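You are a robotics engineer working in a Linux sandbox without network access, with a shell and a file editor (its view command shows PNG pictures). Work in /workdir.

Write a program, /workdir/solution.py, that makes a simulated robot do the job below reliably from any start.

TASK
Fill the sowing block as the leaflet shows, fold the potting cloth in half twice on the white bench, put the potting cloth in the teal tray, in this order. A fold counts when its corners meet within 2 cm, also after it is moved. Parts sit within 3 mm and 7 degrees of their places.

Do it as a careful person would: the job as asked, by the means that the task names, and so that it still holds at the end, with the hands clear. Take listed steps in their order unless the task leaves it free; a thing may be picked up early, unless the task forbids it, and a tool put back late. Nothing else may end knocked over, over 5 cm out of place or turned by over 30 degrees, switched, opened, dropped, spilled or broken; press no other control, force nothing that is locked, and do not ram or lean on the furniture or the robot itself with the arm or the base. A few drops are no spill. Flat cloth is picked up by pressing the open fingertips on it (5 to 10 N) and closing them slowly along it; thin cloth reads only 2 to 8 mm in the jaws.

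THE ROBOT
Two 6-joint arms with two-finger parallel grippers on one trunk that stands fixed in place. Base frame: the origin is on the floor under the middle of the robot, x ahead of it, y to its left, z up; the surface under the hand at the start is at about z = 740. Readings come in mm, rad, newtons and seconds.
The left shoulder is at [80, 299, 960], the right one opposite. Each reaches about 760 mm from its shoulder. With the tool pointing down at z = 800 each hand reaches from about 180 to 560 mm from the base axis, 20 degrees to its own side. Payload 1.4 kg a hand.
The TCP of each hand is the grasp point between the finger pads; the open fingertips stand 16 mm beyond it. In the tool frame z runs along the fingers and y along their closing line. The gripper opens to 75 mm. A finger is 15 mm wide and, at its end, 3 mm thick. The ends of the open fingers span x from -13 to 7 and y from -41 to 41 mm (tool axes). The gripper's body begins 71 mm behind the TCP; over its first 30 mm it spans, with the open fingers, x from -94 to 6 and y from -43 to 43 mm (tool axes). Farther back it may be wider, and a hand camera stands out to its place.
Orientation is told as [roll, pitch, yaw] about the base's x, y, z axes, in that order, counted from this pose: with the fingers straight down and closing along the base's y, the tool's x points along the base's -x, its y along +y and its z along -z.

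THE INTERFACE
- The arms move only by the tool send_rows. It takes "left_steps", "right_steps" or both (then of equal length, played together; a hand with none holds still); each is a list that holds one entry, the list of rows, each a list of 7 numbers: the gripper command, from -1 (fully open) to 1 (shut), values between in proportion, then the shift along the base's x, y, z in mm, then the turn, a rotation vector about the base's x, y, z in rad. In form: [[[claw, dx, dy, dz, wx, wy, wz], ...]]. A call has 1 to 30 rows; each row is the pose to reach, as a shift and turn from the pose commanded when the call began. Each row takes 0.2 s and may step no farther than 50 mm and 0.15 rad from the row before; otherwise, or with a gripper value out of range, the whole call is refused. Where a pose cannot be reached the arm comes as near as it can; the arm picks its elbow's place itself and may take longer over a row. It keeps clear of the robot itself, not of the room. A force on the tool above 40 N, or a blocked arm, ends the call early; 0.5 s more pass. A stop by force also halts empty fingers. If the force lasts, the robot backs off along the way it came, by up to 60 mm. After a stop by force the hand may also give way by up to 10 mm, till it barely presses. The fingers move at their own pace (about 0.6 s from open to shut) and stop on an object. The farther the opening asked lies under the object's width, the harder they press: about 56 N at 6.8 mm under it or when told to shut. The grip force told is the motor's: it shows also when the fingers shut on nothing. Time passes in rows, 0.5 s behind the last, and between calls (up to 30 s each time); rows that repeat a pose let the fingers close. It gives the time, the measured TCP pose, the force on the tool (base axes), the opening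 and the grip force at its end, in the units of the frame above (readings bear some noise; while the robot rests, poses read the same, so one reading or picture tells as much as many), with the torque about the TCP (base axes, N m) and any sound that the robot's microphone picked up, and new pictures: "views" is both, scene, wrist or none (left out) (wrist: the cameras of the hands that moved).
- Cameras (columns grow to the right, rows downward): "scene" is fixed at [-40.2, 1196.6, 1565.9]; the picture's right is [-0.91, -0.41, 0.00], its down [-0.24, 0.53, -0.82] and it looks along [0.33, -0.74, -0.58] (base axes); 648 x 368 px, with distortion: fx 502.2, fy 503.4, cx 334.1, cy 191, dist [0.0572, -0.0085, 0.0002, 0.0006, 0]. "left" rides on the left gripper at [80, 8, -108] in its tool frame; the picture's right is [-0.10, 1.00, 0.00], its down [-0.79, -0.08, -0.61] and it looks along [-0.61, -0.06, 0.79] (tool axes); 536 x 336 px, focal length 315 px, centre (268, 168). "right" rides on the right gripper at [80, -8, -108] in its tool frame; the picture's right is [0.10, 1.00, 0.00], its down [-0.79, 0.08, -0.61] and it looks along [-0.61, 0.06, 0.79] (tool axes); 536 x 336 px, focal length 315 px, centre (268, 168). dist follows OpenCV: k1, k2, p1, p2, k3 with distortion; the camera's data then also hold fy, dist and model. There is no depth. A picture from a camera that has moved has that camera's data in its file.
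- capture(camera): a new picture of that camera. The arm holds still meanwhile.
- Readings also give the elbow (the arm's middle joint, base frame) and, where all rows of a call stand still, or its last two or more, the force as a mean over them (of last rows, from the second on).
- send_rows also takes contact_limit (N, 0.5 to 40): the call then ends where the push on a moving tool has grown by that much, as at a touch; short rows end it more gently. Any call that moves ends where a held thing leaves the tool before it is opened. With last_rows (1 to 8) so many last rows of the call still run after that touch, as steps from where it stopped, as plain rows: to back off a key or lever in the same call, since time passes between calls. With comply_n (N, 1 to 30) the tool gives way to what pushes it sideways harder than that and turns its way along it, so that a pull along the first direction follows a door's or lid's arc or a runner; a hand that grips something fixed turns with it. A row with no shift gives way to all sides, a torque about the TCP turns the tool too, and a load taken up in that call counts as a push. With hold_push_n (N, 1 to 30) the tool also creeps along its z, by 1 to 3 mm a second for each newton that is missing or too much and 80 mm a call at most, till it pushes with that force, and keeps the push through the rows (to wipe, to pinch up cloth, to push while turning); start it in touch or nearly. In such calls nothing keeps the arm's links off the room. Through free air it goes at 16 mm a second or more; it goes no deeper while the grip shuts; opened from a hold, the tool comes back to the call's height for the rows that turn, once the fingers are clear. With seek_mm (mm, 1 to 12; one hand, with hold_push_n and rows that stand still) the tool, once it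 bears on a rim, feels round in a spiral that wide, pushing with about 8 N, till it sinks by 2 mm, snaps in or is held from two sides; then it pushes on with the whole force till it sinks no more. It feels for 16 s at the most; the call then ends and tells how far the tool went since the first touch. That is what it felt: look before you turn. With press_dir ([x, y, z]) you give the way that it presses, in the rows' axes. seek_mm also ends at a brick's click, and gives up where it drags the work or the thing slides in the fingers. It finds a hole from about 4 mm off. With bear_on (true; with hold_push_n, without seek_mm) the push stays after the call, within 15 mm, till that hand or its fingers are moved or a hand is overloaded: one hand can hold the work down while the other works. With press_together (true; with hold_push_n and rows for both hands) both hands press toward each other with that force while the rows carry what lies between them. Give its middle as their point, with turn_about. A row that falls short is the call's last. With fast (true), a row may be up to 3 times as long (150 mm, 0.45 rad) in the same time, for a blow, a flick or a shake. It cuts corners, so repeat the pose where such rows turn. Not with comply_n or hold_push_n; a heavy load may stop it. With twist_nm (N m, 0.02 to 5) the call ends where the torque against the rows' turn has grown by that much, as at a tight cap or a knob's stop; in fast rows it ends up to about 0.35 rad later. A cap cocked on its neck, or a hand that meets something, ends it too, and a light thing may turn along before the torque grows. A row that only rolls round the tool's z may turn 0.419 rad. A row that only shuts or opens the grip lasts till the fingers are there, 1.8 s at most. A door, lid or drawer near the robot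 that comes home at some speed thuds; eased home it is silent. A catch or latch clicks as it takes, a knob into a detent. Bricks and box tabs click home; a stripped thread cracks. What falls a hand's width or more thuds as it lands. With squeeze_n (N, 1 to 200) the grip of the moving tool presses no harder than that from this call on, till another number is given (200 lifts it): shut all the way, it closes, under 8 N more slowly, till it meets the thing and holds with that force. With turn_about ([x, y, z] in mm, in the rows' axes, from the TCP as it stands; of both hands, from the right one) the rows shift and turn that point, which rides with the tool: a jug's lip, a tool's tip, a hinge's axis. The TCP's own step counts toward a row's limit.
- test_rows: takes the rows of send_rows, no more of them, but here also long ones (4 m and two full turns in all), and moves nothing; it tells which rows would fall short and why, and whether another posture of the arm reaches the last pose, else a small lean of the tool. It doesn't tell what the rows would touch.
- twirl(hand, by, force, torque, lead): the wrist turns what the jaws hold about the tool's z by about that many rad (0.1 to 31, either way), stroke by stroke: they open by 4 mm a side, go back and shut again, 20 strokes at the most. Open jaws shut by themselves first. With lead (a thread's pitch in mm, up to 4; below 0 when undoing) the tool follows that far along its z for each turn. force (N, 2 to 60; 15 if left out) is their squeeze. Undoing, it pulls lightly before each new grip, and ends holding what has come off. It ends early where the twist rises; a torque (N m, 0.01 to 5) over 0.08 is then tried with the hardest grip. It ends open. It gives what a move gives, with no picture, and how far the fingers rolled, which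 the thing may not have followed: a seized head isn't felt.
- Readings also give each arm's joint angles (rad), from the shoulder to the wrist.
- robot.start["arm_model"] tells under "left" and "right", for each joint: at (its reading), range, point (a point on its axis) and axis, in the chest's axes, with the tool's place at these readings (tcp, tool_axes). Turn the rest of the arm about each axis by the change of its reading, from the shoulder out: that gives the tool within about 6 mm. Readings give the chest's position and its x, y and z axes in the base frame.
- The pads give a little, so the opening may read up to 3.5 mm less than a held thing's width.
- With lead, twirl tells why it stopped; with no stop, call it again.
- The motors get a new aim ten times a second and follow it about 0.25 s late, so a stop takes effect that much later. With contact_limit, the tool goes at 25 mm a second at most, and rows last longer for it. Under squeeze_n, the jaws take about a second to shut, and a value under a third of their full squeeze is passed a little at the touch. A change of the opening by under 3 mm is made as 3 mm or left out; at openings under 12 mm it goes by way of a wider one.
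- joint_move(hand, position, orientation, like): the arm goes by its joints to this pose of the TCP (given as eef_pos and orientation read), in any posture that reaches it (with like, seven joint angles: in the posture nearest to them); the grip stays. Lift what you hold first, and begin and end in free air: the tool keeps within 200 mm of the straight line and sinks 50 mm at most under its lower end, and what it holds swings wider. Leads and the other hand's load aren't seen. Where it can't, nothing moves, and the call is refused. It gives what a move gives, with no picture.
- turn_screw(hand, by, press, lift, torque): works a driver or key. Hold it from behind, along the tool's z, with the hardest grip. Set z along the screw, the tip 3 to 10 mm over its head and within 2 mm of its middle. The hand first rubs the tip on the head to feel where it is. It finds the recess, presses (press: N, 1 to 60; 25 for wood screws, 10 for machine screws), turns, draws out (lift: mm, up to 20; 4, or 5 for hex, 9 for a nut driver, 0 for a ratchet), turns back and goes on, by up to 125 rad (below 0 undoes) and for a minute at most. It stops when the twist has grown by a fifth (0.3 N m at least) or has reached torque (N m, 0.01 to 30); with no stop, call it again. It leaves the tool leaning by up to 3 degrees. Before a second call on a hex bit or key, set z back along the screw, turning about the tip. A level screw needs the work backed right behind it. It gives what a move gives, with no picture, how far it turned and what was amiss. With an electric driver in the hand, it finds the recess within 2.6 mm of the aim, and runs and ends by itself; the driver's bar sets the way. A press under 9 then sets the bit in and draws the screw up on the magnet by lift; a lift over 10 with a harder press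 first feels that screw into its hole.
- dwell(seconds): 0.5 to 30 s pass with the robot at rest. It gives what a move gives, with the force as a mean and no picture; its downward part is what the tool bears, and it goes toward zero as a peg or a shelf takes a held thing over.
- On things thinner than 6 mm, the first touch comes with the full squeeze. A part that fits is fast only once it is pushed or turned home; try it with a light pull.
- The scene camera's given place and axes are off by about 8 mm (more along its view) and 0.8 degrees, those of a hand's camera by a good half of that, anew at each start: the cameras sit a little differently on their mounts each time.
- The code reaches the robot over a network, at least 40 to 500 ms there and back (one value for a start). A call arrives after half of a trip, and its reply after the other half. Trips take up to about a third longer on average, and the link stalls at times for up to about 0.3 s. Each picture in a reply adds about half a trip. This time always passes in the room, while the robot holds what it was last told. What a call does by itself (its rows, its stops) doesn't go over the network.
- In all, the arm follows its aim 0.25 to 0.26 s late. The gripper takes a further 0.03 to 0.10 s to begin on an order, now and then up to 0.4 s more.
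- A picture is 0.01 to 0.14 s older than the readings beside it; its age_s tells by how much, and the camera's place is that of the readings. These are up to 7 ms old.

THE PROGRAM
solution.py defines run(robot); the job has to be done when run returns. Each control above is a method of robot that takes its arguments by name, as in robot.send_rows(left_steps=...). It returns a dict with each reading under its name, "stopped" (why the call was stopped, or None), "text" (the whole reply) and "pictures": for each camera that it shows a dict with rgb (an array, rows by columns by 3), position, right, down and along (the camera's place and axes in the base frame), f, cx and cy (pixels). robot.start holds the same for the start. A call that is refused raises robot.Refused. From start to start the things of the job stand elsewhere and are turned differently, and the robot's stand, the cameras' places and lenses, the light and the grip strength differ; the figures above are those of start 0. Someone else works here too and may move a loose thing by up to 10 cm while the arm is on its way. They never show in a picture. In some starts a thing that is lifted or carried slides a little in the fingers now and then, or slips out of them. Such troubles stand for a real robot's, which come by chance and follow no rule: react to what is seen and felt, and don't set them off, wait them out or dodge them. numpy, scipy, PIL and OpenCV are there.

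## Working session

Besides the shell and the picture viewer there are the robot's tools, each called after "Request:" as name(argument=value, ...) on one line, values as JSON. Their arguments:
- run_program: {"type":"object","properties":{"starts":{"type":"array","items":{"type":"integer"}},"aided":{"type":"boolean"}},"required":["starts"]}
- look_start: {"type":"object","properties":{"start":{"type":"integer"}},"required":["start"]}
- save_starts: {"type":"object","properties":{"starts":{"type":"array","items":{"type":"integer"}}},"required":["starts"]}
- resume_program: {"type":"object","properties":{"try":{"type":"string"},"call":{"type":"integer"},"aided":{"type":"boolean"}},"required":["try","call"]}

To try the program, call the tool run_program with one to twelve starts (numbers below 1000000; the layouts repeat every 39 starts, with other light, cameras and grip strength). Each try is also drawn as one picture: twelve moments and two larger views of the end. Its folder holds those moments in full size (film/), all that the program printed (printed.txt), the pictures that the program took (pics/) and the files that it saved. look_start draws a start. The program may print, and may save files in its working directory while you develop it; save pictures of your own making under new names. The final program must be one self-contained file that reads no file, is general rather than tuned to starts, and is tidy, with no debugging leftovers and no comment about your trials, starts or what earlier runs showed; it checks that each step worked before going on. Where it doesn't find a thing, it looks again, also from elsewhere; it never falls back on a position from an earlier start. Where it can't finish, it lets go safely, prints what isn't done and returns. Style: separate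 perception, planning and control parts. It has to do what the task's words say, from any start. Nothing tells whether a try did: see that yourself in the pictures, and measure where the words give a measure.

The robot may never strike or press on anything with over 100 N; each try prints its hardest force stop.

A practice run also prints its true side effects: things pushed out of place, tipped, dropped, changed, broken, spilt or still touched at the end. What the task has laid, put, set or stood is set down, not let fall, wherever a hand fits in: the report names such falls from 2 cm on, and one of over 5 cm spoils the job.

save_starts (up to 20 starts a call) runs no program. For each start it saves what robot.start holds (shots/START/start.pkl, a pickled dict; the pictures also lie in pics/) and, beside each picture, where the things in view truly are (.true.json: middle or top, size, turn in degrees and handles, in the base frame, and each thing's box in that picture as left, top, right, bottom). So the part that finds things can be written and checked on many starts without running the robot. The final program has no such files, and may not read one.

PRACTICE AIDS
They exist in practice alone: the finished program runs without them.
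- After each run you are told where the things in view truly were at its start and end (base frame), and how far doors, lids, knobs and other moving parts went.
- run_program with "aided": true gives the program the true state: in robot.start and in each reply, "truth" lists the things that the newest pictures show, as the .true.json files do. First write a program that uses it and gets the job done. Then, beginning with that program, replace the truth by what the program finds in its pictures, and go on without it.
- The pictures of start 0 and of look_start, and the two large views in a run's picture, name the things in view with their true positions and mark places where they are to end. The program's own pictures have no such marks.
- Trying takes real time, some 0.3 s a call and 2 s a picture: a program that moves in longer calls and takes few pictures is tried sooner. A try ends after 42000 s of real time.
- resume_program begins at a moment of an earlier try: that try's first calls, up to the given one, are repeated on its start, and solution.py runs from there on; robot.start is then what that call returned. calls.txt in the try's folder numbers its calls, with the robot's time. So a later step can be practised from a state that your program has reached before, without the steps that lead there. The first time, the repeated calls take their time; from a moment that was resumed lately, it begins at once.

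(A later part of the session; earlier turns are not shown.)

```bash
cd /workdir && cat src/46_folds.py src/78_fold.py
```

```text
# ======================================================================================================
# Planning: work on the cloth
# ======================================================================================================

def border_of(low, high, count=7):
    """Points around a level rectangle."""
    points = grid_of(np.linspace(low[0], high[0], count), np.linspace(low[1], high[1], count), [0])
    return points[(np.isin(points[:, 0], (low[0], high[0]))) | np.isin(points[:, 1], (low[1], high[1]))]


class Site:
    """The bench's front edge and the things around the cloth: the filled block, the tray and the leaflet behind the block."""

    def __init__(self, edge, block, tray):
        self.edge, self.tray = edge, tray
        leaning = pose_of([block[0, 3] + 80, 0, BENCH], about(1, 20 * DEG)) @ pose_of([100, 330, 100])
        self.boxes = {"block": (block, np.r_[Block.HALF, 72]), "tray": (tray, np.r_[Tray.OUTER.half, Tray.RIM - BENCH]),
                      "leaflet": (leaning, np.array([100, 400, 200]))}

    def room(self, points, names=None):
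        distances = [box_distance(apply(np.linalg.inv(pose), points), half)
                     for name, (pose, half) in self.boxes.items() if names is None or name in names]
        return np.minimum.reduce(distances)

    def strains(self, rig, tools, gap, names=None):
        """How far tool poses go past the comfortable limits of an arm and its surroundings; 2 is too far."""
        kinematics, joints = rig.kinematics, rig.joints_for(tools, 1)
        miss = np.linalg.norm(rig.tool(joints)[..., :3, 3] - tools[..., :3, 3], axis=-1)
        past = np.maximum(kinematics.LIMITS[:, 0] + [0.05, 0.05, 0.2, 0.05, 0.05, 0.07] - joints, joints - kinematics.LIMITS[:, 1] + 0.06)
        balls = Hand.balls(gap)
        balls = balls[balls[:, 2] < -10][::3]
        centres = apply(tools, balls[:, :3])
        room = np.minimum(self.room(centres, names), centres[..., 2] - BENCH + 6) - balls[:, 3]
        others = np.stack([(miss - 4) / 3, (14 - body_clearance(kinematics, joints, gap)) / 4, (12 - room.min(-1)) / 4], -1)
        return np.maximum(np.concatenate([past / [0.02, 0.02, 0.08, 0.025, 0.02, 0.025], others], -1), 0), joints


def best_values(rate, seeds, steps):
    """Least squares over stacked trials; rate gives strains and dislikes. Returns values and their worst strain."""
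    def misses(trials):
        return np.concatenate([part.reshape(len(trials), -1) for part in rate(trials)], 1)

    def slopes(values):
        table = misses(values + np.r_[np.zeros((1, len(steps))), np.diag(steps * 0.02)])
        return (table[1:] - table[0]).T / (steps * 0.02)

    fits = [least_squares(lambda values: misses(values[None])[0], seed, slopes, x_scale=steps, max_nfev=40, ftol=1e-3) for seed in seeds]
    values = min(fits, key=lambda fit: fit.cost).x
    return values, rate(values[None])[0].max()


def leaving(tool):
    """The way out of the laid cloth: back along the fingers, then up."""
    back = tool @ pose_of([0, 0, -35])
    return np.stack([back, shifted(back, 85 * UP)], -3)


class Fold:
    """Both hands pinch up a ridge across the cloth, lift it till the two halves hang, and lay these down trailing.

    The ridge's frame has y along the ridge and x toward the half that ends on top. The values of a plan are the
    place and yaw of that frame at the end and, for both hands, the tilt along the ridge at the pinch and
    afterwards, and the lean toward the trailing cloth when lifted, at touchdown and at the end.
    """

    SKIM = 50.0

    def __init__(self, site, rigs, spots, facings, gaps, trailing, half):
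        self.site, self.rigs, self.gaps, self.half = site, rigs, gaps, half
        along = unit(np.cross(spots[0] - spots[1], UP))
        self.ridge = frame_at(np.mean(spots, 0), heading(along * np.sign(along @ trailing)))
        self.offsets = apply(np.linalg.inv(self.ridge), spots)[:, 1]
        self.yaws = np.sign(self.offsets) * facings * 90 * DEG
        hang = half[0] - 24
        high, slope = hang + 45, 20 + (hang - 47) / np.tan(37 * DEG)
        self.touchdown = slope + self.SKIM + 10
        # Share of the way to the laying frame, x in it, height, step apart, share of the second tilt and of the three leans.
        self.stations = np.array([
            [0, 0, 110, 40, 0, 0, 0, 0], [0, 0, 45, 0, 0, 0, 0, 0], [0, 0, 0, 0, 0, 0, 0, 0], [0, 0, high, 0, 0.2, 1, 0, 0],
            [1, self.touchdown, high, 0, 1, 0, 1, 0], [1, self.touchdown, hang + 10, 0, 1, 0, 1, 0],
            [1, slope + self.SKIM, hang - 20, 0, 1, 0, 0.9, 0.1], [1, slope, hang - 25, 0, 1, 0, 0.7, 0.3],
            [1, 20, 22, 0, 1, 0, 0, 1], [1, 0, 8, 0, 1, 0, 0, 1]])

    def between(self, first, counts):
        """So many stations on each leg from the given station on."""
        legs = zip(self.stations[first:], self.stations[first + 1:], counts)
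        return np.concatenate([np.linspace(start, end, count + 1)[1:] for start, end, count in legs])

    def frames(self, values, stations):
        start, share = place_of(self.ridge), stations[:, 0]
        end = values[..., None, :3] + about(2, values[..., 2])[..., None, :, 0] * (stations[:, 1] / np.maximum(share, 1e-9))[:, None]
        turn = wrap(end[..., 2] - start[2])
        frames = frame_at(start + (end - start) * share[:, None], start[2] + turn * share)
        return shifted(frames, stations[:, 2:3] * UP)

    def tools(self, values, stations):
        frames, courses = self.frames(values, stations), []
        for hand, (offset, yaw) in enumerate(zip(self.offsets, self.yaws)):
            tilts, leans = values[..., 3 + hand:7:2], values[..., 7 + hand::2]
            tilt = tilts[..., :1] + (tilts[..., 1:] - tilts[..., :1]) * stations[:, 4]
            axes = frames[..., :3, :3] @ about(1, -leans @ stations[:, 5:].T) @ about(2, yaw) @ about(1, np.pi - tilt)
            tips = frames[..., :3, 3] + frames[..., :3, 1] * (offset + np.sign(offset) * stations[:, 3:4])
            courses.append(Hand.on_tips(tips, axes))
        return courses

    def strains(self, values):
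        stations = np.r_[self.stations[:1], self.between(0, (1, 1, 2, 5, 1, 1, 1, 2, 1))]
        parts, balls = [], []
        for rig, gap, tools in zip(self.rigs, self.gaps, self.tools(values, stations)):
            strains, joints = self.site.strains(rig, np.concatenate([tools, leaving(tools[:, -1])], 1), gap)
            parts.append(strains)
            balls.append(arm_balls(rig.kinematics, joints))
        frames, width = self.frames(values, stations), self.half[1]
        hanging = apply(frames[:, 4:10], grid_of([0], np.linspace(-width, width, 7), [35 - self.stations[3, 2]]))
        swept = apply(frames[:, -1], border_of([-10, -width], [self.touchdown + 15, width], 9))
        laid = apply(frames[:, -1], border_of([-10, -width], [self.half[0] - 10, width], 2))
        cloth = [(18 - room_between(*balls)) / 4, (25 - self.site.room(hanging, ("block", "leaflet"))) / 10,
                 (6 - self.site.room(swept)) / 12, (self.site.edge + 4 - laid[..., 0]) / 8, (TRUNK_HALF[0] + 20 - swept[..., 0]) / 15]
        return np.concatenate([np.maximum(part, 0).reshape(len(values), -1) for part in parts + cloth], 1)

    def plan(self, liked, leeway, steadiness):
        """The values nearest to the liked ones that the arms can carry out; steadiness is the leeway between the two tilts."""
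        def rate(values):
            return self.strains(values), np.c_[(values - liked) / leeway, (values[:, 5:7] - values[:, 3:5]) / steadiness]

        self.values, strain = best_values(rate, liked + leeway * np.array([[0], [0.7], [-0.7]]), leeway)
        return strain


def first_fold(site, rigs, cloth, shifts=(-3, -3)):
    """Across the open cloth's middle, laid away from the robot: the far half ends below, and its hem peeps out."""
    spots = apply(cloth.frame, [[shifts[0], 126, 0], [shifts[1], -134, 0]])
    fold = Fold(site, rigs, spots, np.array([-1, -1]), (48, 48), -cloth.frame[:3, 0], Cloth.OPEN.half)
    liked = np.r_[max(site.edge + 175, 420), -60, np.array([180, 12, 12, 12, 12, 0, 0, 0, 0, 20, 20]) * DEG]
    return fold, fold.plan(liked, np.r_[20, 70, np.array([6, 6, 6, 8, 8, 10, 10, 10, 10, 8, 8]) * DEG], 3 * DEG)


def second_fold(site, rigs, strip, shifts=(-2, -1), insets=(28, 10), gaps=(48, 48), lean=36):
    """Across the strip's middle, with one hand by the first fold and one on the lower hem, laid toward the robot."""
    fold_side, open_side = apply(np.linalg.inv(strip.frame), strip.points)[[12, 2], 0]
    spots = apply(strip.frame, [[fold_side + insets[0], shifts[0], 0], [open_side - insets[1], shifts[1], 0]])
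    fold = Fold(site, rigs, spots, np.array([-1, -1]), gaps, strip.frame[:3, 1], Cloth.STRIP.half[::-1])
    liked = np.r_[max(site.edge + 30, 310), strip.frame[1, 3], np.array([0, 24, 24, 24, 24, 0, 0, 0, 0, lean, lean]) * DEG]
    return fold, fold.plan(liked, np.r_[40, 40, np.array([20, 6, 6, 8, 8, 15, 15, 15, 15, 8, 8]) * DEG], 3 * DEG)


class Slide:
    """One hand presses its open fingertips on the cloth and takes it along an arc over the bench.

    The spot is chosen so that a plain pull there gives the wanted turn, since a twist makes the layers slip. The
    values of a plan are the cloth's place and yaw at the end, the spot and the hand's yaw in the cloth's frame,
    and the hand's tilt at the start and at the end.
    """

    def __init__(self, site, rig, cloth, low, high):
        self.site, self.rig, self.start, self.half = site, rig, place_of(cloth.frame), cloth.outline.half
        self.low, self.high = np.array(low), np.array(high)

    def frames(self, values, shares):
        turn = wrap(values[..., 2:3] - self.start[2])
        chord = ((values[..., :2] - self.start[:2]) @ [1, 1j])[..., None]
        part = chord * np.exp(0.5j * turn * (shares - 1)) * shares * np.sinc(shares * turn / 2 / np.pi) / np.sinc(turn / 2 / np.pi)
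        return frame_at(self.start[:2] + np.stack([part.real, part.imag], -1), self.start[2] + turn * shares)

    def tools(self, values, shares):
        hands = self.frames(values, shares) @ pose_of(values[..., None, 3:6] * [1, 1, 0], about(2, values[..., 5:6]))
        tilt = values[..., 6:7] + (values[..., 7:8] - values[..., 6:7]) * shares
        return Hand.on_tips(hands[..., :3, 3], hands[..., :3, :3] @ about(1, np.pi - tilt))

    def strains(self, values):
        shares = np.linspace(0, 1, 6)
        tools = self.tools(values, shares)
        arm = self.site.strains(self.rig, np.concatenate([tools, shifted(tools[:, [0, -1]], 110 * UP)], 1), Hand.OPEN)[0]
        tips = values[:, None, 3:5] + about(2, values[:, 5])[:, None, :2, 1] * [[39], [-39]]
        border = apply(self.frames(values, shares), border_of(-self.half, self.half, 9))
        room, ahead = self.site.room(border), border[..., 0] - self.site.edge
        parts = [arm, (self.low - tips) / 4, (tips - self.high) / 4, (np.minimum(room[:, :1], 10) - room) / 8,
                 (np.minimum(ahead[:, :1], 0) - ahead) / 25]
        return np.concatenate([np.maximum(part, 0).reshape(len(values), -1) for part in parts], 1)

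    def dislikes(self, values):
        """The twist that the fingertips must add to the pull, and how far they are from the cloth's leading side."""
        turn, radius = wrap(values[:, 2] - self.start[2]), 0.54 * np.linalg.norm(self.half)
        way = (values[:, :2] - self.start[:2]) @ [1, 1j] * np.exp(-1j * (self.start[2] + turn / 2)) / np.sinc(turn / 2 / np.pi)
        effort = np.hypot(np.abs(way), turn * radius) + 5
        pull = np.conj(values[:, 3:5] @ [1, 1j]) * way
        return np.c_[(turn * radius**2 - pull.imag) / effort / 25, (0.8 * self.half.min() * np.abs(way) - pull.real) / effort / 70]

    def plan(self, goal, leeway):
        """The plan that comes nearest to the goal's place and yaw; gives its cost and its worst strain."""
        def rate(values):
            return self.strains(values), np.c_[(values[:, :3] - goal) / leeway, self.dislikes(values), values[:, 6:] / (35 * DEG)]

        turn = wrap(goal[2] - self.start[2])
        facing = heading((goal[:2] + self.start[:2]) / 2 - self.rig.kinematics.base[:2]) - self.start[2] - turn / 2
        seeds = [np.r_[goal, 0, 0, facing + swing, 0.2, 0.2] for swing in (0, -0.8, 0.8)]
        self.values, strain = best_values(rate, seeds, np.r_[leeway, 30, 30, 0.3, 0.2, 0.2])
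        return sum((part**2).sum() for part in rate(self.values[None])), strain


def best_slide(site, rigs, cloth, goal, leeway):
    """The better arm's slide toward the goal, with the fingertips on all layers and off the springy folds."""
    half = cloth.outline.half
    low, high = 30 - half, half - 30
    if cloth.outline is not Cloth.OPEN:
        low[0] += 15
    if cloth.outline is Cloth.PACKET:
        high[1] -= 15
    slides = [Slide(site, rig, cloth, low, high) for rig in rigs]
    ratings = [slide.plan(goal, leeway) for slide in slides]
    best = ratings.index(min(ratings))
    return slides[best], ratings[best][1]


class Haul:
    """A hand grips the packet across its last fold, raises that edge and trails the rest over the tray's rim.

    The goal is the packet's frame in the tray. The values of a plan are the hand's tilt along the fold at the grip
    and at the end, and its lean toward the trailing cloth.
    """

    GAP, HIGH = 50.0, 65.0
    LEAN, BITE, SIDE = 40 * DEG, (-6, 20), 0

    def __init__(self, site, rig, packet, goal, facing):
        self.site, self.rig, self.facing = site, rig, facing
        fold = packet.frame @ pose_of([apply(np.linalg.inv(packet.frame), packet.points[12])[0], self.SIDE, 0])
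        goal = goal @ pose_of([0, self.SIDE, 0])
        # The frame, x and height of the lower fingertip, the gap, and the share of the second tilt and lean.
        stations = [(fold, self.BITE[0] - 25, 110, self.GAP, 0), (fold, self.BITE[0] - 20, 35, self.GAP, 0), (fold, self.BITE[0], 1, self.GAP, 0),
                    (fold, self.BITE[1], 1, 0, 0), (fold, 0, self.HIGH, 0, 0.1), (goal, 85, self.HIGH, 0, 0.5), (goal, -25, self.HIGH, 0, 0.9),
                    (goal, -66, 30, 0, 1), (goal, -70, 12, 0, 1)]
        self.frames = np.array([frame @ pose_of([x, 0, z]) for frame, x, z, _, _ in stations])
        self.gaps, self.shares = np.array([station[3:] for station in stations]).T

    def tools(self, values):
        tilt, lean = (values[..., k:k + 1] + (values[..., k + 1:k + 2] - values[..., k:k + 1]) * self.shares for k in (0, 2))
        leaning = self.frames[:, :3, :3] @ about(1, -lean)
        tips = self.frames[:, :3, 3] + leaning[..., 0] * self.gaps[:, None] / 2
        tools = Hand.on_tips(tips, leaning @ about(2, self.facing * np.pi / 2) @ about(1, np.pi - tilt))
        return np.concatenate([tools, leaving(tools[..., -1, :, :])], -3)

    def plan(self):
        """Gives the cost and the worst strain of the best plan."""
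        def rate(values):
            tools = self.tools(values)
            strains = [self.site.strains(self.rig, tools[:, :3], self.GAP)[0], self.site.strains(self.rig, tools[:, 3:], 20, ("block", "leaflet"))[0]]
            return np.concatenate(strains, 1), np.c_[(values - liked) / leeway, (values[:, 1] - values[:, 0]) / (15 * DEG)]

        liked, leeway = np.array([0, 0, self.LEAN, 28 * DEG]), np.array([25, 25, 3, 10]) * DEG
        self.values, strain = best_values(rate, [liked, liked + leeway * [1, 1, 0, -1]], leeway)
        return sum((part**2).sum() for part in rate(self.values[None])), strain


def best_haul(site, rig, packet):
    """The best haul into the tray, or None if the packet lies badly for it, and the place and yaw where it lies well."""
    plans = []
    for quarter, facing in itertools.product(range(4), (1, -1)):
        goal = frame_at(site.tray[:2, 3], heading(site.tray[:3, 0]) + quarter * np.pi / 2)
        if goal[1, 0] > 0.5:
            start = apply(goal, [240, 0, 0])
            start[0] = np.clip(start[0], site.edge + 130, 520)
            place = np.r_[start[:2], heading(start - apply(goal, [85, 0, 0]))]
            ready = abs(wrap(heading(packet.frame[:3, 0]) - heading(packet.frame[:3, 3] - apply(goal, [85, 0, 0])))) < 20 * DEG
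            ready &= abs(wrap(heading(packet.frame[:3, 0]) - heading(goal[:3, 0]))) < 40 * DEG
            haul = Haul(site, rig, packet if ready else Trace(Cloth.PACKET, frame_at(place, place[2]), packet.offsets), goal, facing)
            cost, strain = haul.plan()
            plans.append((cost + 3 * ~ready + (wrap(place[2] - heading(goal[:3, 0])) / (20 * DEG))**2, haul if ready and strain < 2 else None, place))
    return min(plans, key=lambda plan: plan[0])[1:]


class Folding:
    """Folds the cloth twice and takes it to the tray."""

    HOLDING = 0.7
    OPTIONS={1:{},2:{}}  # DEV

    def __init__(self, workplace):
        self.workplace, self.body, self.watch = workplace, workplace.body, Watch(workplace)
        self.rigs = [arm.rig for arm in self.body.arms]
        self.cloth = None

    def hover(self, courses, gaps):
        """Bring the hands above the cloth, one after the other, and down to the second pose of their courses.

        Tells whether the cloth is still in its place.
        """
        for arm in self.body.arms:
            if len(courses) > 1 or arm not in courses:
                self.workplace.park(arm)
        for (arm, course), gap in zip(courses.items(), gaps):
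            self.body.travel(arm, arm.rig.joints_for(course[0]), gap)
        self.body.follow_all({arm: course[1:2] for arm, course in courses.items()}, 20, rest=1)
        if self.watch.unmoved(courses, self.cloth):
            return True
        self.rise(courses)
        return False

    def rise(self, arms):
        self.body.follow_all({arm: [shifted(arm.goal, max(CARRY_HEIGHT + 15 - arm.goal[2, 3], 1) * UP)] for arm in arms}, 15)

    def let_go(self, arms, gap=25.0):
        self.body.play({arm: arm.wanted[None] for arm in arms}, dict.fromkeys(arms, gap), rest=1, touching=True)
        self.body.follow_all({arm: leaving(arm.goal) for arm in arms}, 12)

    def slide(self, goal, leeway):
        """Take the cloth toward a place and yaw, as far as an arm can, and see where it has got to."""
        slide, strain = best_slide(self.watch.site, self.rigs, self.cloth, np.array(goal), np.array(leeway))
        say('slide',self.rigs.index(slide.rig),round(strain,1),slide.values/[1,1,DEG,1,1,DEG,DEG,DEG])  # DEV
        if strain > 2.5:
            raise Failure("no hand can shift the cloth")
        arm, frame = self.body.arms[self.rigs.index(slide.rig)], self.cloth.frame
        ends = slide.tools(slide.values, np.array([0.0, 1.0]))
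        tools = slide.tools(slide.values, np.linspace(0, 1, len(poses_between(*ends, 7, 0.06)) + 1))
        if self.hover({arm: shifted(tools[0], np.outer([110, 45], UP))}, [Hand.OPEN]):
            press = Press(self.body, {arm: tools[0]}, 6)
            press.slide(arm, tools)
            press.ease()
            self.rise([arm])
            frame = frame_at(slide.values, slide.values[2])
        self.cloth = self.watch.find_cloth(self.cloth.outline, frame)
        SHOT('slid')  # DEV

    def carry_out(self, fold, force):
        """Tells whether the hands got to take the cloth."""
        arms = self.body.arms

        def courses(stations):
            return dict(zip(arms, fold.tools(fold.values, stations)))

        if not self.hover(courses(fold.stations[:2]), fold.gaps):
            return False
        press = Press(self.body, {arm: course[0] for arm, course in courses(fold.stations[2:3]).items()}, force)
        press.pinch()
        press.ease()
        lift = fold.between(2, (12,))
        self.body.follow_all(courses(lift[:1]), 8, touching=True, rest=1)
        SHOT('pinched')  # DEV
        if min(arm.gap for arm in arms) < self.HOLDING:
            self.let_go(arms)
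            return False
        self.body.follow_all(courses(np.r_[lift[1:], fold.between(3, (22,))]), 45)
        SHOT('hang')  # DEV
        self.body.follow_all(courses(fold.between(4, (3, 3, 4, 12, 3))), 45)
        SHOT('laid')  # DEV
        self.let_go(arms)
        return True

    def fold(self, plan, goal, leeway, force, folded):
        """Slide the cloth to where it can be folded as planned, and fold it into the given outline."""
        for attempt in range(7):
            fold, strain = plan(self.watch.site, self.rigs, self.cloth)
            miss = place_of(self.cloth.frame) - goal
            say('plan',round(strain,1),np.round(fold.values/np.r_[1,1,[DEG]*11]).astype(int).tolist())  # DEV
            if strain > 1 + 0.2 * attempt or abs(wrap(miss[2])) > 13 * DEG:
                self.slide(goal, leeway)
            elif self.carry_out(fold, force):
                self.cloth = self.watch.find_cloth(folded, frame_at(fold.values, fold.values[2]) @ pose_of([folded.half[0] - 12, 0, 0]))
                SHOT('fold')  # DEV
                return
            else:
                self.cloth = self.watch.find_cloth(self.cloth.outline, self.cloth.frame)
        raise Failure("the hands do not get hold of the cloth")

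    def haul(self, haul):
        """Tells whether the hand got to take the packet."""
        arm, tools = self.workplace.right, haul.tools(haul.values)
        say('haul',haul.facing,haul.values/DEG)  # DEV
        if not self.hover({arm: tools[:2]}, [haul.GAP]):
            return False
        self.body.follow(arm, [shifted(tools[2], 5 * UP)], 10, rest=1)
        self.body.settle(arm, shifted(tools[2], 5 * UP), Hand.TIP * UP, 1.5, 2)
        self.body.follow(arm, tools[2:3], 5, touching=True)
        closing = np.array([nudged(tools[2], twist_between(*tools[2:4]) * share) for share in np.linspace(0.1, 1, 10)])
        self.body.play({arm: arm.rig.joints_for(closing)}, {arm: 0.0}, rest=2, touching=True)
        self.body.grip(arm, 0.0)
        SHOT('gripped')  # DEV
        if getattr(self,'trial',0): self.let_go([arm],40.); return True  # DEV
        self.body.follow(arm, tools[4:-2], 12)
        SHOT('in')  # DEV
        self.let_go([arm], 30.0)
        return True

    def put_away(self):
        for _ in range(7):
            self.watch.find_tray()
            haul, place = best_haul(self.watch.site, self.workplace.right.rig, self.cloth)
            if haul is None:
                self.slide(place, [40, 40, 6 * DEG])
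            elif self.haul(haul):
                self.cloth = self.watch.find_cloth(Cloth.PACKET, haul.frames[-1] @ pose_of([70, 0, 0]))
                SHOT('tray')  # DEV
                return
            else:
                self.cloth = self.watch.find_cloth(Cloth.PACKET, self.cloth.frame)
        raise Failure("the cloth does not get into the tray")

    def run(self):
        self.cloth = self.watch.survey()
        SHOT('start')  # DEV
        edge = self.watch.edge
        self.fold(lambda *a: first_fold(*a, **self.OPTIONS[1]), np.array([max(edge + 180, 460), -40, 0]), [15, 100, 8 * DEG], 12, Cloth.STRIP)
        self.fold(lambda *a: second_fold(*a, **self.OPTIONS[2]), np.array([max(edge + 175, 430), 0, -90 * DEG]), [30, 50, 6 * DEG], 15, Cloth.PACKET)
        self.put_away()
```

Request:
run_program(starts=[16,55,94,133,172,211,250,13,11], aided=true)

```text
start 16: the program ran to its end; ended at 556 s after 347 calls; force stops 0; side effects: none; picture: runs/042_start16/film.png
truly, at the start (base frame, mm): sowing block middle [499.0, 247.0, 754.0], turned -96.0 degrees; red seed tube middle [197.0, 170.0, 769.0], turned -68.0 degrees; yellow seed tube middle [308.0, 392.0, 769.0], turned 50.0 degrees; blue seed tube middle [356.0, 390.0, 769.0], turned -172.0 degrees; green seed tube middle [210.0, 452.0, 769.0], turned -107.0 degrees; purple seed tube middle [184.0, 294.0, 769.0], turned -54.0 degrees; soil tamper middle [307.0, 143.0, 775.0], turned 129.0 degrees; dust blower middle [359.0, 301.0, 782.0], turned -43.0 degrees; leaf brush middle [221.0, 356.0, 781.0], turned 102.0 degrees; dropper bottle middle [277.0, 293.0, 780.0], turned -9.0 degrees; seedling dibber middle [312.0, 219.0, 784.0], turned -116.0 degrees; potting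 cloth middle [379.0, -95.0, 741.0], its own corners [[187.0, 54.0, 742.0], [221.0, -268.0, 741.0], [562.0, -238.0, 741.0], [528.0, 84.0, 741.0]], 100% lying open; white bench top [498.0, -50.0, 740.0], turned -90.0 degrees; teal tray top [497.0, -458.0, 744.0], turned -101.0 degrees
truly, at the end (base frame, mm): sowing block middle [499.0, 247.0, 754.0], turned -96.0 degrees; red seed tube middle [197.0, 170.0, 769.0], turned -68.0 degrees; yellow seed tube middle [308.0, 392.0, 769.0], turned 50.0 degrees; blue seed tube middle [356.0, 390.0, 769.0], turned -172.0 degrees; green seed tube middle [210.0, 452.0, 769.0], turned -107.0 degrees; purple seed tube middle [184.0, 294.0, 769.0], turned -54.0 degrees; soil tamper middle [307.0, 143.0, 775.0], turned 129.0 degrees; dust blower middle [359.0, 301.0, 782.0], turned -43.0 degrees; leaf brush middle [221.0, 356.0, 781.0], turned 102.0 degrees; dropper bottle middle [277.0, 293.0, 780.0], turned -9.0 degrees; seedling dibber middle [312.0, 219.0, 784.0], turned -116.0 degrees; potting cloth middle [501.0, -464.0, 748.0], its own corners [[610.0, -423.0, 745.0], [595.0, -410.0, 750.0], [590.0, -402.0, 746.0], [601.0, -407.0, 745.0]], 28% lying open; white bench top [498.0, -50.0, 740.0], turned -90.0 degrees; teal tray top [497.0, -458.0, 744.0], turned -101.0 degrees; teal tray middle [497.0, -458.0, 752.0], turned -101.0 degrees; potted olive haworthia middle [763.0, -485.0, 787.0], turned -88.0 degrees

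start 55: the program ran to its end; ended at 668 s after 398 calls; force stops 0; side effects: none; picture: runs/042_start55/film.png
truly, at the start (base frame, mm): sowing block middle [499.0, 247.0, 754.0], turned -96.0 degrees; red seed tube middle [197.0, 170.0, 769.0], turned -68.0 degrees; yellow seed tube middle [308.0, 392.0, 769.0], turned 50.0 degrees; blue seed tube middle [356.0, 390.0, 769.0], turned -172.0 degrees; green seed tube middle [210.0, 452.0, 769.0], turned -107.0 degrees; purple seed tube middle [184.0, 294.0, 769.0], turned -54.0 degrees; soil tamper middle [307.0, 143.0, 775.0], turned 129.0 degrees; dust blower middle [359.0, 301.0, 782.0], turned -43.0 degrees; leaf brush middle [221.0, 356.0, 781.0], turned 102.0 degrees; dropper bottle middle [277.0, 293.0, 780.0], turned -9.0 degrees; seedling dibber middle [312.0, 219.0, 784.0], turned -116.0 degrees; potting cloth middle [379.0, -95.0, 741.0], its own corners [[187.0, 54.0, 742.0], [221.0, -268.0, 741.0], [562.0, -238.0, 741.0], [528.0, 84.0, 741.0]], 100% lying open; white bench top [498.0, -50.0, 740.0], turned -90.0 degrees; sowing leaflet middle [720.0, 210.0, 873.0], turned -87.0 degrees
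truly, at the end (base frame, mm): sowing block middle [499.0, 247.0, 754.0], turned -96.0 degrees; yellow seed tube middle [308.0, 392.0, 769.0], turned 50.0 degrees; blue seed tube middle [356.0, 390.0, 769.0], turned -172.0 degrees; green seed tube middle [210.0, 452.0, 769.0], turned -107.0 degrees; purple seed tube middle [184.0, 294.0, 769.0], turned -54.0 degrees; soil tamper middle [307.0, 143.0, 775.0], turned 129.0 degrees; dust blower middle [359.0, 301.0, 782.0], turned -43.0 degrees; leaf brush middle [221.0, 356.0, 781.0], turned 102.0 degrees; dropper bottle middle [277.0, 293.0, 780.0], turned -9.0 degrees; seedling dibber middle [312.0, 219.0, 784.0], turned -116.0 degrees; potting cloth middle [518.0, -233.0, 745.0], its own corners [[607.0, -170.0, 741.0], [611.0, -158.0, 744.0], [602.0, -151.0, 741.0], [587.0, -157.0, 741.0]], 28% lying open; white bench top [498.0, -50.0, 740.0], turned -90.0 degrees; teal tray top [497.0, -458.0, 744.0], turned -101.0 degrees; teal tray middle [497.0, -458.0, 752.0], turned -101.0 degrees; potted blunt-leaved haworthia middle [778.0, -390.0, 778.0], turned -95.0 degrees; potted olive haworthia middle [763.0, -485.0, 787.0], turned -88.0 degrees

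start 94: the program ran to its end; ended at 607 s after 379 calls; force stops 0; side effects: none; picture: runs/042_start94/film.png
truly, at the start (base frame, mm): sowing block middle [499.0, 247.0, 754.0], turned -96.0 degrees; red seed tube middle [197.0, 170.0, 769.0], turned -68.0 degrees; yellow seed tube middle [308.0, 392.0, 769.0], turned 50.0 degrees; blue seed tube middle [356.0, 390.0, 769.0], turned -172.0 degrees; green seed tube middle [210.0, 452.0, 769.0], turned -107.0 degrees; purple seed tube middle [184.0, 294.0, 769.0], turned -54.0 degrees; soil tamper middle [307.0, 143.0, 775.0], turned 129.0 degrees; dust blower middle [359.0, 301.0, 782.0], turned -43.0 degrees; leaf brush middle [221.0, 356.0, 781.0], turned 102.0 degrees; dropper bottle middle [277.0, 293.0, 780.0], turned -9.0 degrees; seedling dibber middle [312.0, 219.0, 784.0], turned -116.0 degrees; potting cloth middle [379.0, -95.0, 741.0], its own corners [[187.0, 54.0, 742.0], [221.0, -268.0, 741.0], [562.0, -238.0, 741.0], [528.0, 84.0, 741.0]], 100% lying open; white bench top [498.0, -50.0, 740.0], turned -90.0 degrees
truly, at the end (base frame, mm): sowing block middle [499.0, 247.0, 754.0], turned -96.0 degrees; red seed tube middle [197.0, 170.0, 769.0], turned -68.0 degrees; yellow seed tube middle [308.0, 392.0, 769.0], turned 50.0 degrees; blue seed tube middle [356.0, 390.0, 769.0], turned -172.0 degrees; green seed tube middle [210.0, 452.0, 769.0], turned -107.0 degrees; purple seed tube middle [184.0, 294.0, 769.0], turned -54.0 degrees; soil tamper middle [307.0, 143.0, 775.0], turned 129.0 degrees; dust blower middle [359.0, 301.0, 782.0], turned -43.0 degrees; leaf brush middle [221.0, 356.0, 781.0], turned 102.0 degrees; dropper bottle middle [277.0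, 293.0, 780.0], turned -9.0 degrees; seedling dibber middle [312.0, 219.0, 784.0], turned -116.0 degrees; potting cloth middle [492.0, -473.0, 749.0], its own corners [[598.0, -407.0, 745.0], [567.0, -416.0, 750.0], [573.0, -400.0, 748.0], [586.0, -405.0, 747.0]], 27% lying open; white bench top [498.0, -50.0, 740.0], turned -90.0 degrees; teal tray top [497.0, -458.0, 744.0], turned -101.0 degrees; teal tray middle [497.0, -458.0, 752.0], turned -101.0 degrees; potted olive haworthia middle [763.0, -485.0, 787.0], turned -88.0 degrees

start 133: the program ran to its end; ended at 866 s after 465 calls; force stops 0; side effects: none; picture: runs/042_start133/film.png
truly, at the start (base frame, mm): sowing block middle [499.0, 247.0, 754.0], turned -96.0 degrees; red seed tube middle [197.0, 170.0, 769.0], turned -68.0 degrees; yellow seed tube middle [308.0, 392.0, 769.0], turned 50.0 degrees; blue seed tube middle [356.0, 390.0, 769.0], turned -172.0 degrees; green seed tube middle [210.0, 452.0, 769.0], turned -107.0 degrees; purple seed tube middle [184.0, 294.0, 769.0], turned -54.0 degrees; soil tamper middle [307.0, 143.0, 775.0], turned 129.0 degrees; dust blower middle [359.0, 301.0, 782.0], turned -43.0 degrees; leaf brush middle [221.0, 356.0, 781.0], turned 102.0 degrees; dropper bottle middle [277.0, 293.0, 780.0], turned -9.0 degrees; seedling dibber middle [312.0, 219.0, 784.0], turned -116.0 degrees; potting cloth middle [379.0, -95.0, 741.0], its own corners [[187.0, 54.0, 742.0], [221.0, -268.0, 741.0], [562.0, -238.0, 741.0], [528.0, 84.0, 741.0]], 100% lying open; white bench top [498.0, -50.0, 740.0], turned -90.0 degrees; teal tray top [497.0, -458.0, 744.0], turned -101.0 degrees
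truly, at the end (base frame, mm): sowing block middle [499.0, 247.0, 754.0], turned -96.0 degrees; yellow seed tube middle [308.0, 392.0, 769.0], turned 50.0 degrees; blue seed tube middle [356.0, 390.0, 769.0], turned -172.0 degrees; green seed tube middle [210.0, 452.0, 769.0], turned -107.0 degrees; purple seed tube middle [184.0, 294.0, 769.0], turned -54.0 degrees; soil tamper middle [307.0, 143.0, 775.0], turned 129.0 degrees; dust blower middle [359.0, 301.0, 782.0], turned -43.0 degrees; leaf brush middle [221.0, 356.0, 781.0], turned 102.0 degrees; dropper bottle middle [277.0, 293.0, 780.0], turned -9.0 degrees; seedling dibber middle [312.0, 219.0, 784.0], turned -116.0 degrees; potting cloth middle [517.0, -227.0, 745.0], its own corners [[608.0, -161.0, 741.0], [601.0, -155.0, 746.0], [593.0, -147.0, 742.0], [589.0, -149.0, 741.0]], 27% lying open; teal tray top [497.0, -458.0, 744.0], turned -101.0 degrees; teal tray middle [497.0, -458.0, 752.0], turned -101.0 degrees; potted blunt-leaved haworthia middle [778.0, -390.0, 778.0], turned -95.0 degrees; potted olive haworthia middle [763.0, -485.0, 787.0], turned -88.0 degrees

start 172: the program ran to its end; ended at 583 s after 310 calls; force stops 0; side effects: none; picture: runs/042_start172/film.png
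truly, at the start (base frame, mm): sowing block middle [499.0, 247.0, 754.0], turned -96.0 degrees; red seed tube middle [197.0, 170.0, 769.0], turned -68.0 degrees; yellow seed tube middle [308.0, 392.0, 769.0], turned 50.0 degrees; blue seed tube middle [356.0, 390.0, 769.0], turned -172.0 degrees; green seed tube middle [210.0, 452.0, 769.0], turned -107.0 degrees; purple seed tube middle [184.0, 294.0, 769.0], turned -54.0 degrees; soil tamper middle [307.0, 143.0, 775.0], turned 129.0 degrees; dust blower middle [359.0, 301.0, 782.0], turned -43.0 degrees; leaf brush middle [221.0, 356.0, 781.0], turned 102.0 degrees; dropper bottle middle [277.0, 293.0, 780.0], turned -9.0 degrees; seedling dibber middle [312.0, 219.0, 784.0], turned -116.0 degrees; potting cloth middle [379.0, -95.0, 741.0], its own corners [[187.0, 54.0, 742.0], [221.0, -268.0, 741.0], [562.0, -238.0, 741.0], [528.0, 84.0, 741.0]], 100% lying open; white bench top [498.0, -50.0, 740.0], turned -90.0 degrees; sowing leaflet middle [720.0, 210.0, 873.0], turned -87.0 degrees
truly, at the end (base frame, mm): sowing block middle [499.0, 247.0, 754.0], turned -96.0 degrees; red seed tube middle [197.0, 170.0, 769.0], turned -68.0 degrees; yellow seed tube middle [308.0, 392.0, 769.0], turned 50.0 degrees; blue seed tube middle [356.0, 390.0, 769.0], turned -172.0 degrees; green seed tube middle [210.0, 452.0, 769.0], turned -107.0 degrees; purple seed tube middle [184.0, 294.0, 769.0], turned -54.0 degrees; soil tamper middle [307.0, 143.0, 775.0], turned 129.0 degrees; dust blower middle [359.0, 301.0, 782.0], turned -43.0 degrees; leaf brush middle [221.0, 356.0, 781.0], turned 102.0 degrees; dropper bottle middle [277.0, 293.0, 780.0], turned -9.0 degrees; seedling dibber middle [312.0, 219.0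, 784.0], turned -116.0 degrees; potting cloth middle [511.0, -463.0, 748.0], its own corners [[624.0, -423.0, 750.0], [606.0, -413.0, 750.0], [600.0, -404.0, 747.0], [610.0, -411.0, 746.0]], 28% lying open; white bench top [498.0, -50.0, 740.0], turned -90.0 degrees; teal tray top [496.0, -460.0, 744.0], turned -101.0 degrees; teal tray middle [496.0, -460.0, 752.0], turned -101.0 degrees; potted olive haworthia middle [763.0, -485.0, 787.0], turned -88.0 degrees

start 211: the program ran to its end; ended at 458 s after 282 calls; force stops 0; side effects: none; picture: runs/042_start211/film.png
truly, at the start (base frame, mm): sowing block middle [499.0, 247.0, 754.0], turned -96.0 degrees; red seed tube middle [197.0, 170.0, 769.0], turned -68.0 degrees; yellow seed tube middle [308.0, 392.0, 769.0], turned 50.0 degrees; blue seed tube middle [356.0, 390.0, 769.0], turned -172.0 degrees; green seed tube middle [210.0, 452.0, 769.0], turned -107.0 degrees; purple seed tube middle [184.0, 294.0, 769.0], turned -54.0 degrees; soil tamper middle [307.0, 143.0, 775.0], turned 129.0 degrees; dust blower middle [359.0, 301.0, 782.0], turned -43.0 degrees; leaf brush middle [221.0, 356.0, 781.0], turned 102.0 degrees; dropper bottle middle [277.0, 293.0, 780.0], turned -9.0 degrees; seedling dibber middle [312.0, 219.0, 784.0], turned -116.0 degrees; potting cloth middle [379.0, -95.0, 741.0], its own corners [[187.0, 54.0, 742.0], [221.0, -268.0, 741.0], [562.0, -238.0, 741.0], [528.0, 84.0, 741.0]], 100% lying open; white bench top [498.0, -50.0, 740.0], turned -90.0 degrees
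truly, at the end (base frame, mm): sowing block middle [499.0, 247.0, 754.0], turned -96.0 degrees; yellow seed tube middle [308.0, 392.0, 769.0], turned 50.0 degrees; blue seed tube middle [356.0, 390.0, 769.0], turned -172.0 degrees; green seed tube middle [210.0, 452.0, 769.0], turned -107.0 degrees; purple seed tube middle [184.0, 294.0, 769.0], turned -54.0 degrees; dust blower middle [359.0, 301.0, 782.0], turned -43.0 degrees; leaf brush middle [221.0, 356.0, 781.0], turned 102.0 degrees; dropper bottle middle [277.0, 293.0, 780.0], turned -9.0 degrees; seedling dibber middle [312.0, 219.0, 784.0], turned -116.0 degrees; potting cloth middle [484.0, -464.0, 748.0], its own corners [[579.0, -394.0, 745.0], [558.0, -387.0, 750.0], [555.0, -380.0, 746.0], [563.0, -382.0, 745.0]], 28% lying open; white bench top [498.0, -50.0, 740.0], turned -90.0 degrees; teal tray top [497.0, -458.0, 744.0], turned -101.0 degrees; teal tray middle [497.0, -458.0, 752.0], turned -101.0 degrees

start 250: the program ran to its end; ended at 716 s after 455 calls; force stops 0; side effects: none; picture: runs/042_start250/film.png
truly, at the start (base frame, mm): sowing block middle [499.0, 247.0, 754.0], turned -96.0 degrees; red seed tube middle [197.0, 170.0, 769.0], turned -68.0 degrees; yellow seed tube middle [308.0, 392.0, 769.0], turned 50.0 degrees; blue seed tube middle [356.0, 390.0, 769.0], turned -172.0 degrees; green seed tube middle [210.0, 452.0, 769.0], turned -107.0 degrees; purple seed tube middle [184.0, 294.0, 769.0], turned -54.0 degrees; soil tamper middle [307.0, 143.0, 775.0], turned 129.0 degrees; dust blower middle [359.0, 301.0, 782.0], turned -43.0 degrees; leaf brush middle [221.0, 356.0, 781.0], turned 102.0 degrees; dropper bottle middle [277.0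, 293.0, 780.0], turned -9.0 degrees; seedling dibber middle [312.0, 219.0, 784.0], turned -116.0 degrees; potting cloth middle [379.0, -95.0, 741.0], its own corners [[187.0, 54.0, 742.0], [221.0, -268.0, 741.0], [562.0, -238.0, 741.0], [528.0, 84.0, 741.0]], 100% lying open; white bench top [498.0, -50.0, 740.0], turned -90.0 degrees; sowing leaflet middle [720.0, 210.0, 873.0], turned -87.0 degrees
truly, at the end (base frame, mm): sowing block middle [499.0, 247.0, 754.0], turned -96.0 degrees; red seed tube middle [197.0, 170.0, 769.0], turned -68.0 degrees; yellow seed tube middle [308.0, 392.0, 769.0], turned 50.0 degrees; blue seed tube middle [356.0, 390.0, 769.0], turned -172.0 degrees; green seed tube middle [210.0, 452.0, 769.0], turned -107.0 degrees; purple seed tube middle [184.0, 294.0, 769.0], turned -54.0 degrees; soil tamper middle [307.0, 143.0, 775.0], turned 129.0 degrees; dust blower middle [359.0, 301.0, 782.0], turned -43.0 degrees; leaf brush middle [221.0, 356.0, 781.0], turned 102.0 degrees; dropper bottle middle [277.0, 293.0, 780.0], turned -9.0 degrees; seedling dibber middle [312.0, 219.0, 784.0], turned -116.0 degrees; potting cloth middle [517.0, -232.0, 746.0], its own corners [[606.0, -163.0, 741.0], [601.0, -157.0, 746.0], [601.0, -154.0, 744.0], [592.0, -159.0, 743.0]], 27% lying open; white bench top [498.0, -50.0, 740.0], turned -90.0 degrees; teal tray top [497.0, -458.0, 744.0], turned -101.0 degrees; teal tray middle [497.0, -458.0, 752.0], turned -101.0 degrees; potted blunt-leaved haworthia middle [778.0, -390.0, 778.0], turned -95.0 degrees

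start 13: the program ran to its end; ended at 546 s after 277 calls; force stops 0; side effects: none; picture: runs/042_start13/film.png
truly, at the start (base frame, mm): sowing block middle [623.0, 280.0, 754.0], turned -88.0 degrees; red seed tube middle [672.0, 474.0, 769.0], turned 107.0 degrees; yellow seed tube middle [474.0, 239.0, 769.0], turned 177.0 degrees; blue seed tube middle [526.0, 207.0, 769.0], turned 41.0 degrees; green seed tube middle [496.0, 316.0, 769.0], turned -158.0 degrees; purple seed tube middle [453.0, 480.0, 769.0], turned 36.0 degrees; soil tamper middle [341.0, 192.0, 775.0], turned -159.0 degrees; dust blower middle [434.0, 379.0, 782.0], turned -24.0 degrees; leaf brush middle [400.0, 163.0, 781.0], turned -118.0 degrees; dropper bottle middle [465.0, 160.0, 780.0], turned 138.0 degrees; seedling dibber middle [386.0, 468.0, 784.0], turned -163.0 degrees; potting cloth middle [562.0, -51.0, 741.0], its own corners [[371.0, 99.0, 742.0], [403.0, -223.0, 741.0], [744.0, -195.0, 741.0], [712.0, 127.0, 741.0]], 100% lying open; white bench top [648.0, 0.0, 740.0], turned -90.0 degrees; teal tray top [611.0, -352.0, 744.0], turned -95.0 degrees
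truly, at the end (base frame, mm): sowing block middle [623.0, 280.0, 754.0], turned -88.0 degrees; red seed tube middle [672.0, 474.0, 769.0], turned 107.0 degrees; yellow seed tube middle [474.0, 239.0, 769.0], turned 177.0 degrees; blue seed tube middle [526.0, 207.0, 769.0], turned 41.0 degrees; green seed tube middle [496.0, 316.0, 769.0], turned -158.0 degrees; purple seed tube middle [453.0, 480.0, 769.0], turned 36.0 degrees; soil tamper middle [341.0, 192.0, 775.0], turned -159.0 degrees; dust blower middle [434.0, 379.0, 782.0], turned -24.0 degrees; leaf brush middle [400.0, 163.0, 781.0], turned -118.0 degrees; dropper bottle middle [465.0, 160.0, 780.0], turned 138.0 degrees; seedling dibber middle [386.0, 468.0, 784.0], turned -163.0 degrees; potting cloth middle [606.0, -361.0, 751.0], its own corners [[701.0, -297.0, 745.0], [682.0, -297.0, 750.0], [683.0, -283.0, 747.0], [689.0, -285.0, 745.0]], 25% lying open; white bench top [648.0, 0.0, 740.0], turned -90.0 degrees; teal tray top [611.0, -352.0, 744.0], turned -95.0 degrees; teal tray middle [611.0, -352.0, 752.0], turned -95.0 degrees

start 11: the program ran to its end; ended at 526 s after 277 calls; force stops 0; side effects: none; picture: runs/042_start11/film.png
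truly, at the start (base frame, mm): sowing block middle [598.0, 337.0, 754.0], turned -72.0 degrees; red seed tube middle [437.0, 446.0, 769.0], turned 99.0 degrees; yellow seed tube middle [401.0, 359.0, 769.0], turned -3.0 degrees; blue seed tube middle [552.0, 142.0, 769.0], turned 13.0 degrees; green seed tube middle [464.0, 218.0, 769.0], turned -7.0 degrees; purple seed tube middle [344.0, 147.0, 769.0], turned 26.0 degrees; soil tamper middle [332.0, 318.0, 775.0], turned -93.0 degrees; dust blower middle [287.0, 375.0, 782.0], turned 103.0 degrees; leaf brush middle [390.0, 304.0, 781.0], turned -36.0 degrees; dropper bottle middle [473.0, 120.0, 780.0], turned 164.0 degrees; seedling dibber middle [300.0, 211.0, 784.0], turned 17.0 degrees; potting cloth middle [457.0, -96.0, 741.0], its own corners [[272.0, 62.0, 742.0], [291.0, -261.0, 741.0], [634.0, -247.0, 741.0], [614.0, 76.0, 741.0]], 100% lying open; white bench top [598.0, -50.0, 740.0], turned -90.0 degrees; teal tray top [582.0, -432.0, 744.0], turned -78.0 degrees
truly, at the end (base frame, mm): sowing block middle [598.0, 337.0, 754.0], turned -72.0 degrees; red seed tube middle [437.0, 446.0, 769.0], turned 99.0 degrees; yellow seed tube middle [401.0, 359.0, 769.0], turned -3.0 degrees; blue seed tube middle [552.0, 142.0, 769.0], turned 13.0 degrees; leaf brush middle [390.0, 304.0, 781.0], turned -36.0 degrees; dropper bottle middle [473.0, 120.0, 780.0], turned 164.0 degrees; seedling dibber middle [300.0, 211.0, 784.0], turned 17.0 degrees; potting cloth middle [594.0, -438.0, 749.0], its own corners [[680.0, -358.0, 745.0], [664.0, -357.0, 750.0], [664.0, -353.0, 748.0], [668.0, -354.0, 746.0]], 27% lying open; white bench top [598.0, -50.0, 740.0], turned -90.0 degrees; teal tray top [582.0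, -432.0, 744.0], turned -78.0 degrees; teal tray middle [582.0, -432.0, 752.0], turned -78.0 degrees; potted blunt-leaved haworthia middle [878.0, -390.0, 778.0], turned -95.0 degrees; potted olive haworthia middle [863.0, -485.0, 787.0], turned -88.0 degrees; black point tile middle [301.0, 856.0, 766.0], turned -90.0 degrees; potted sparse haworthia middle [878.0, -580.0, 782.0], turned -81.0 degrees
```

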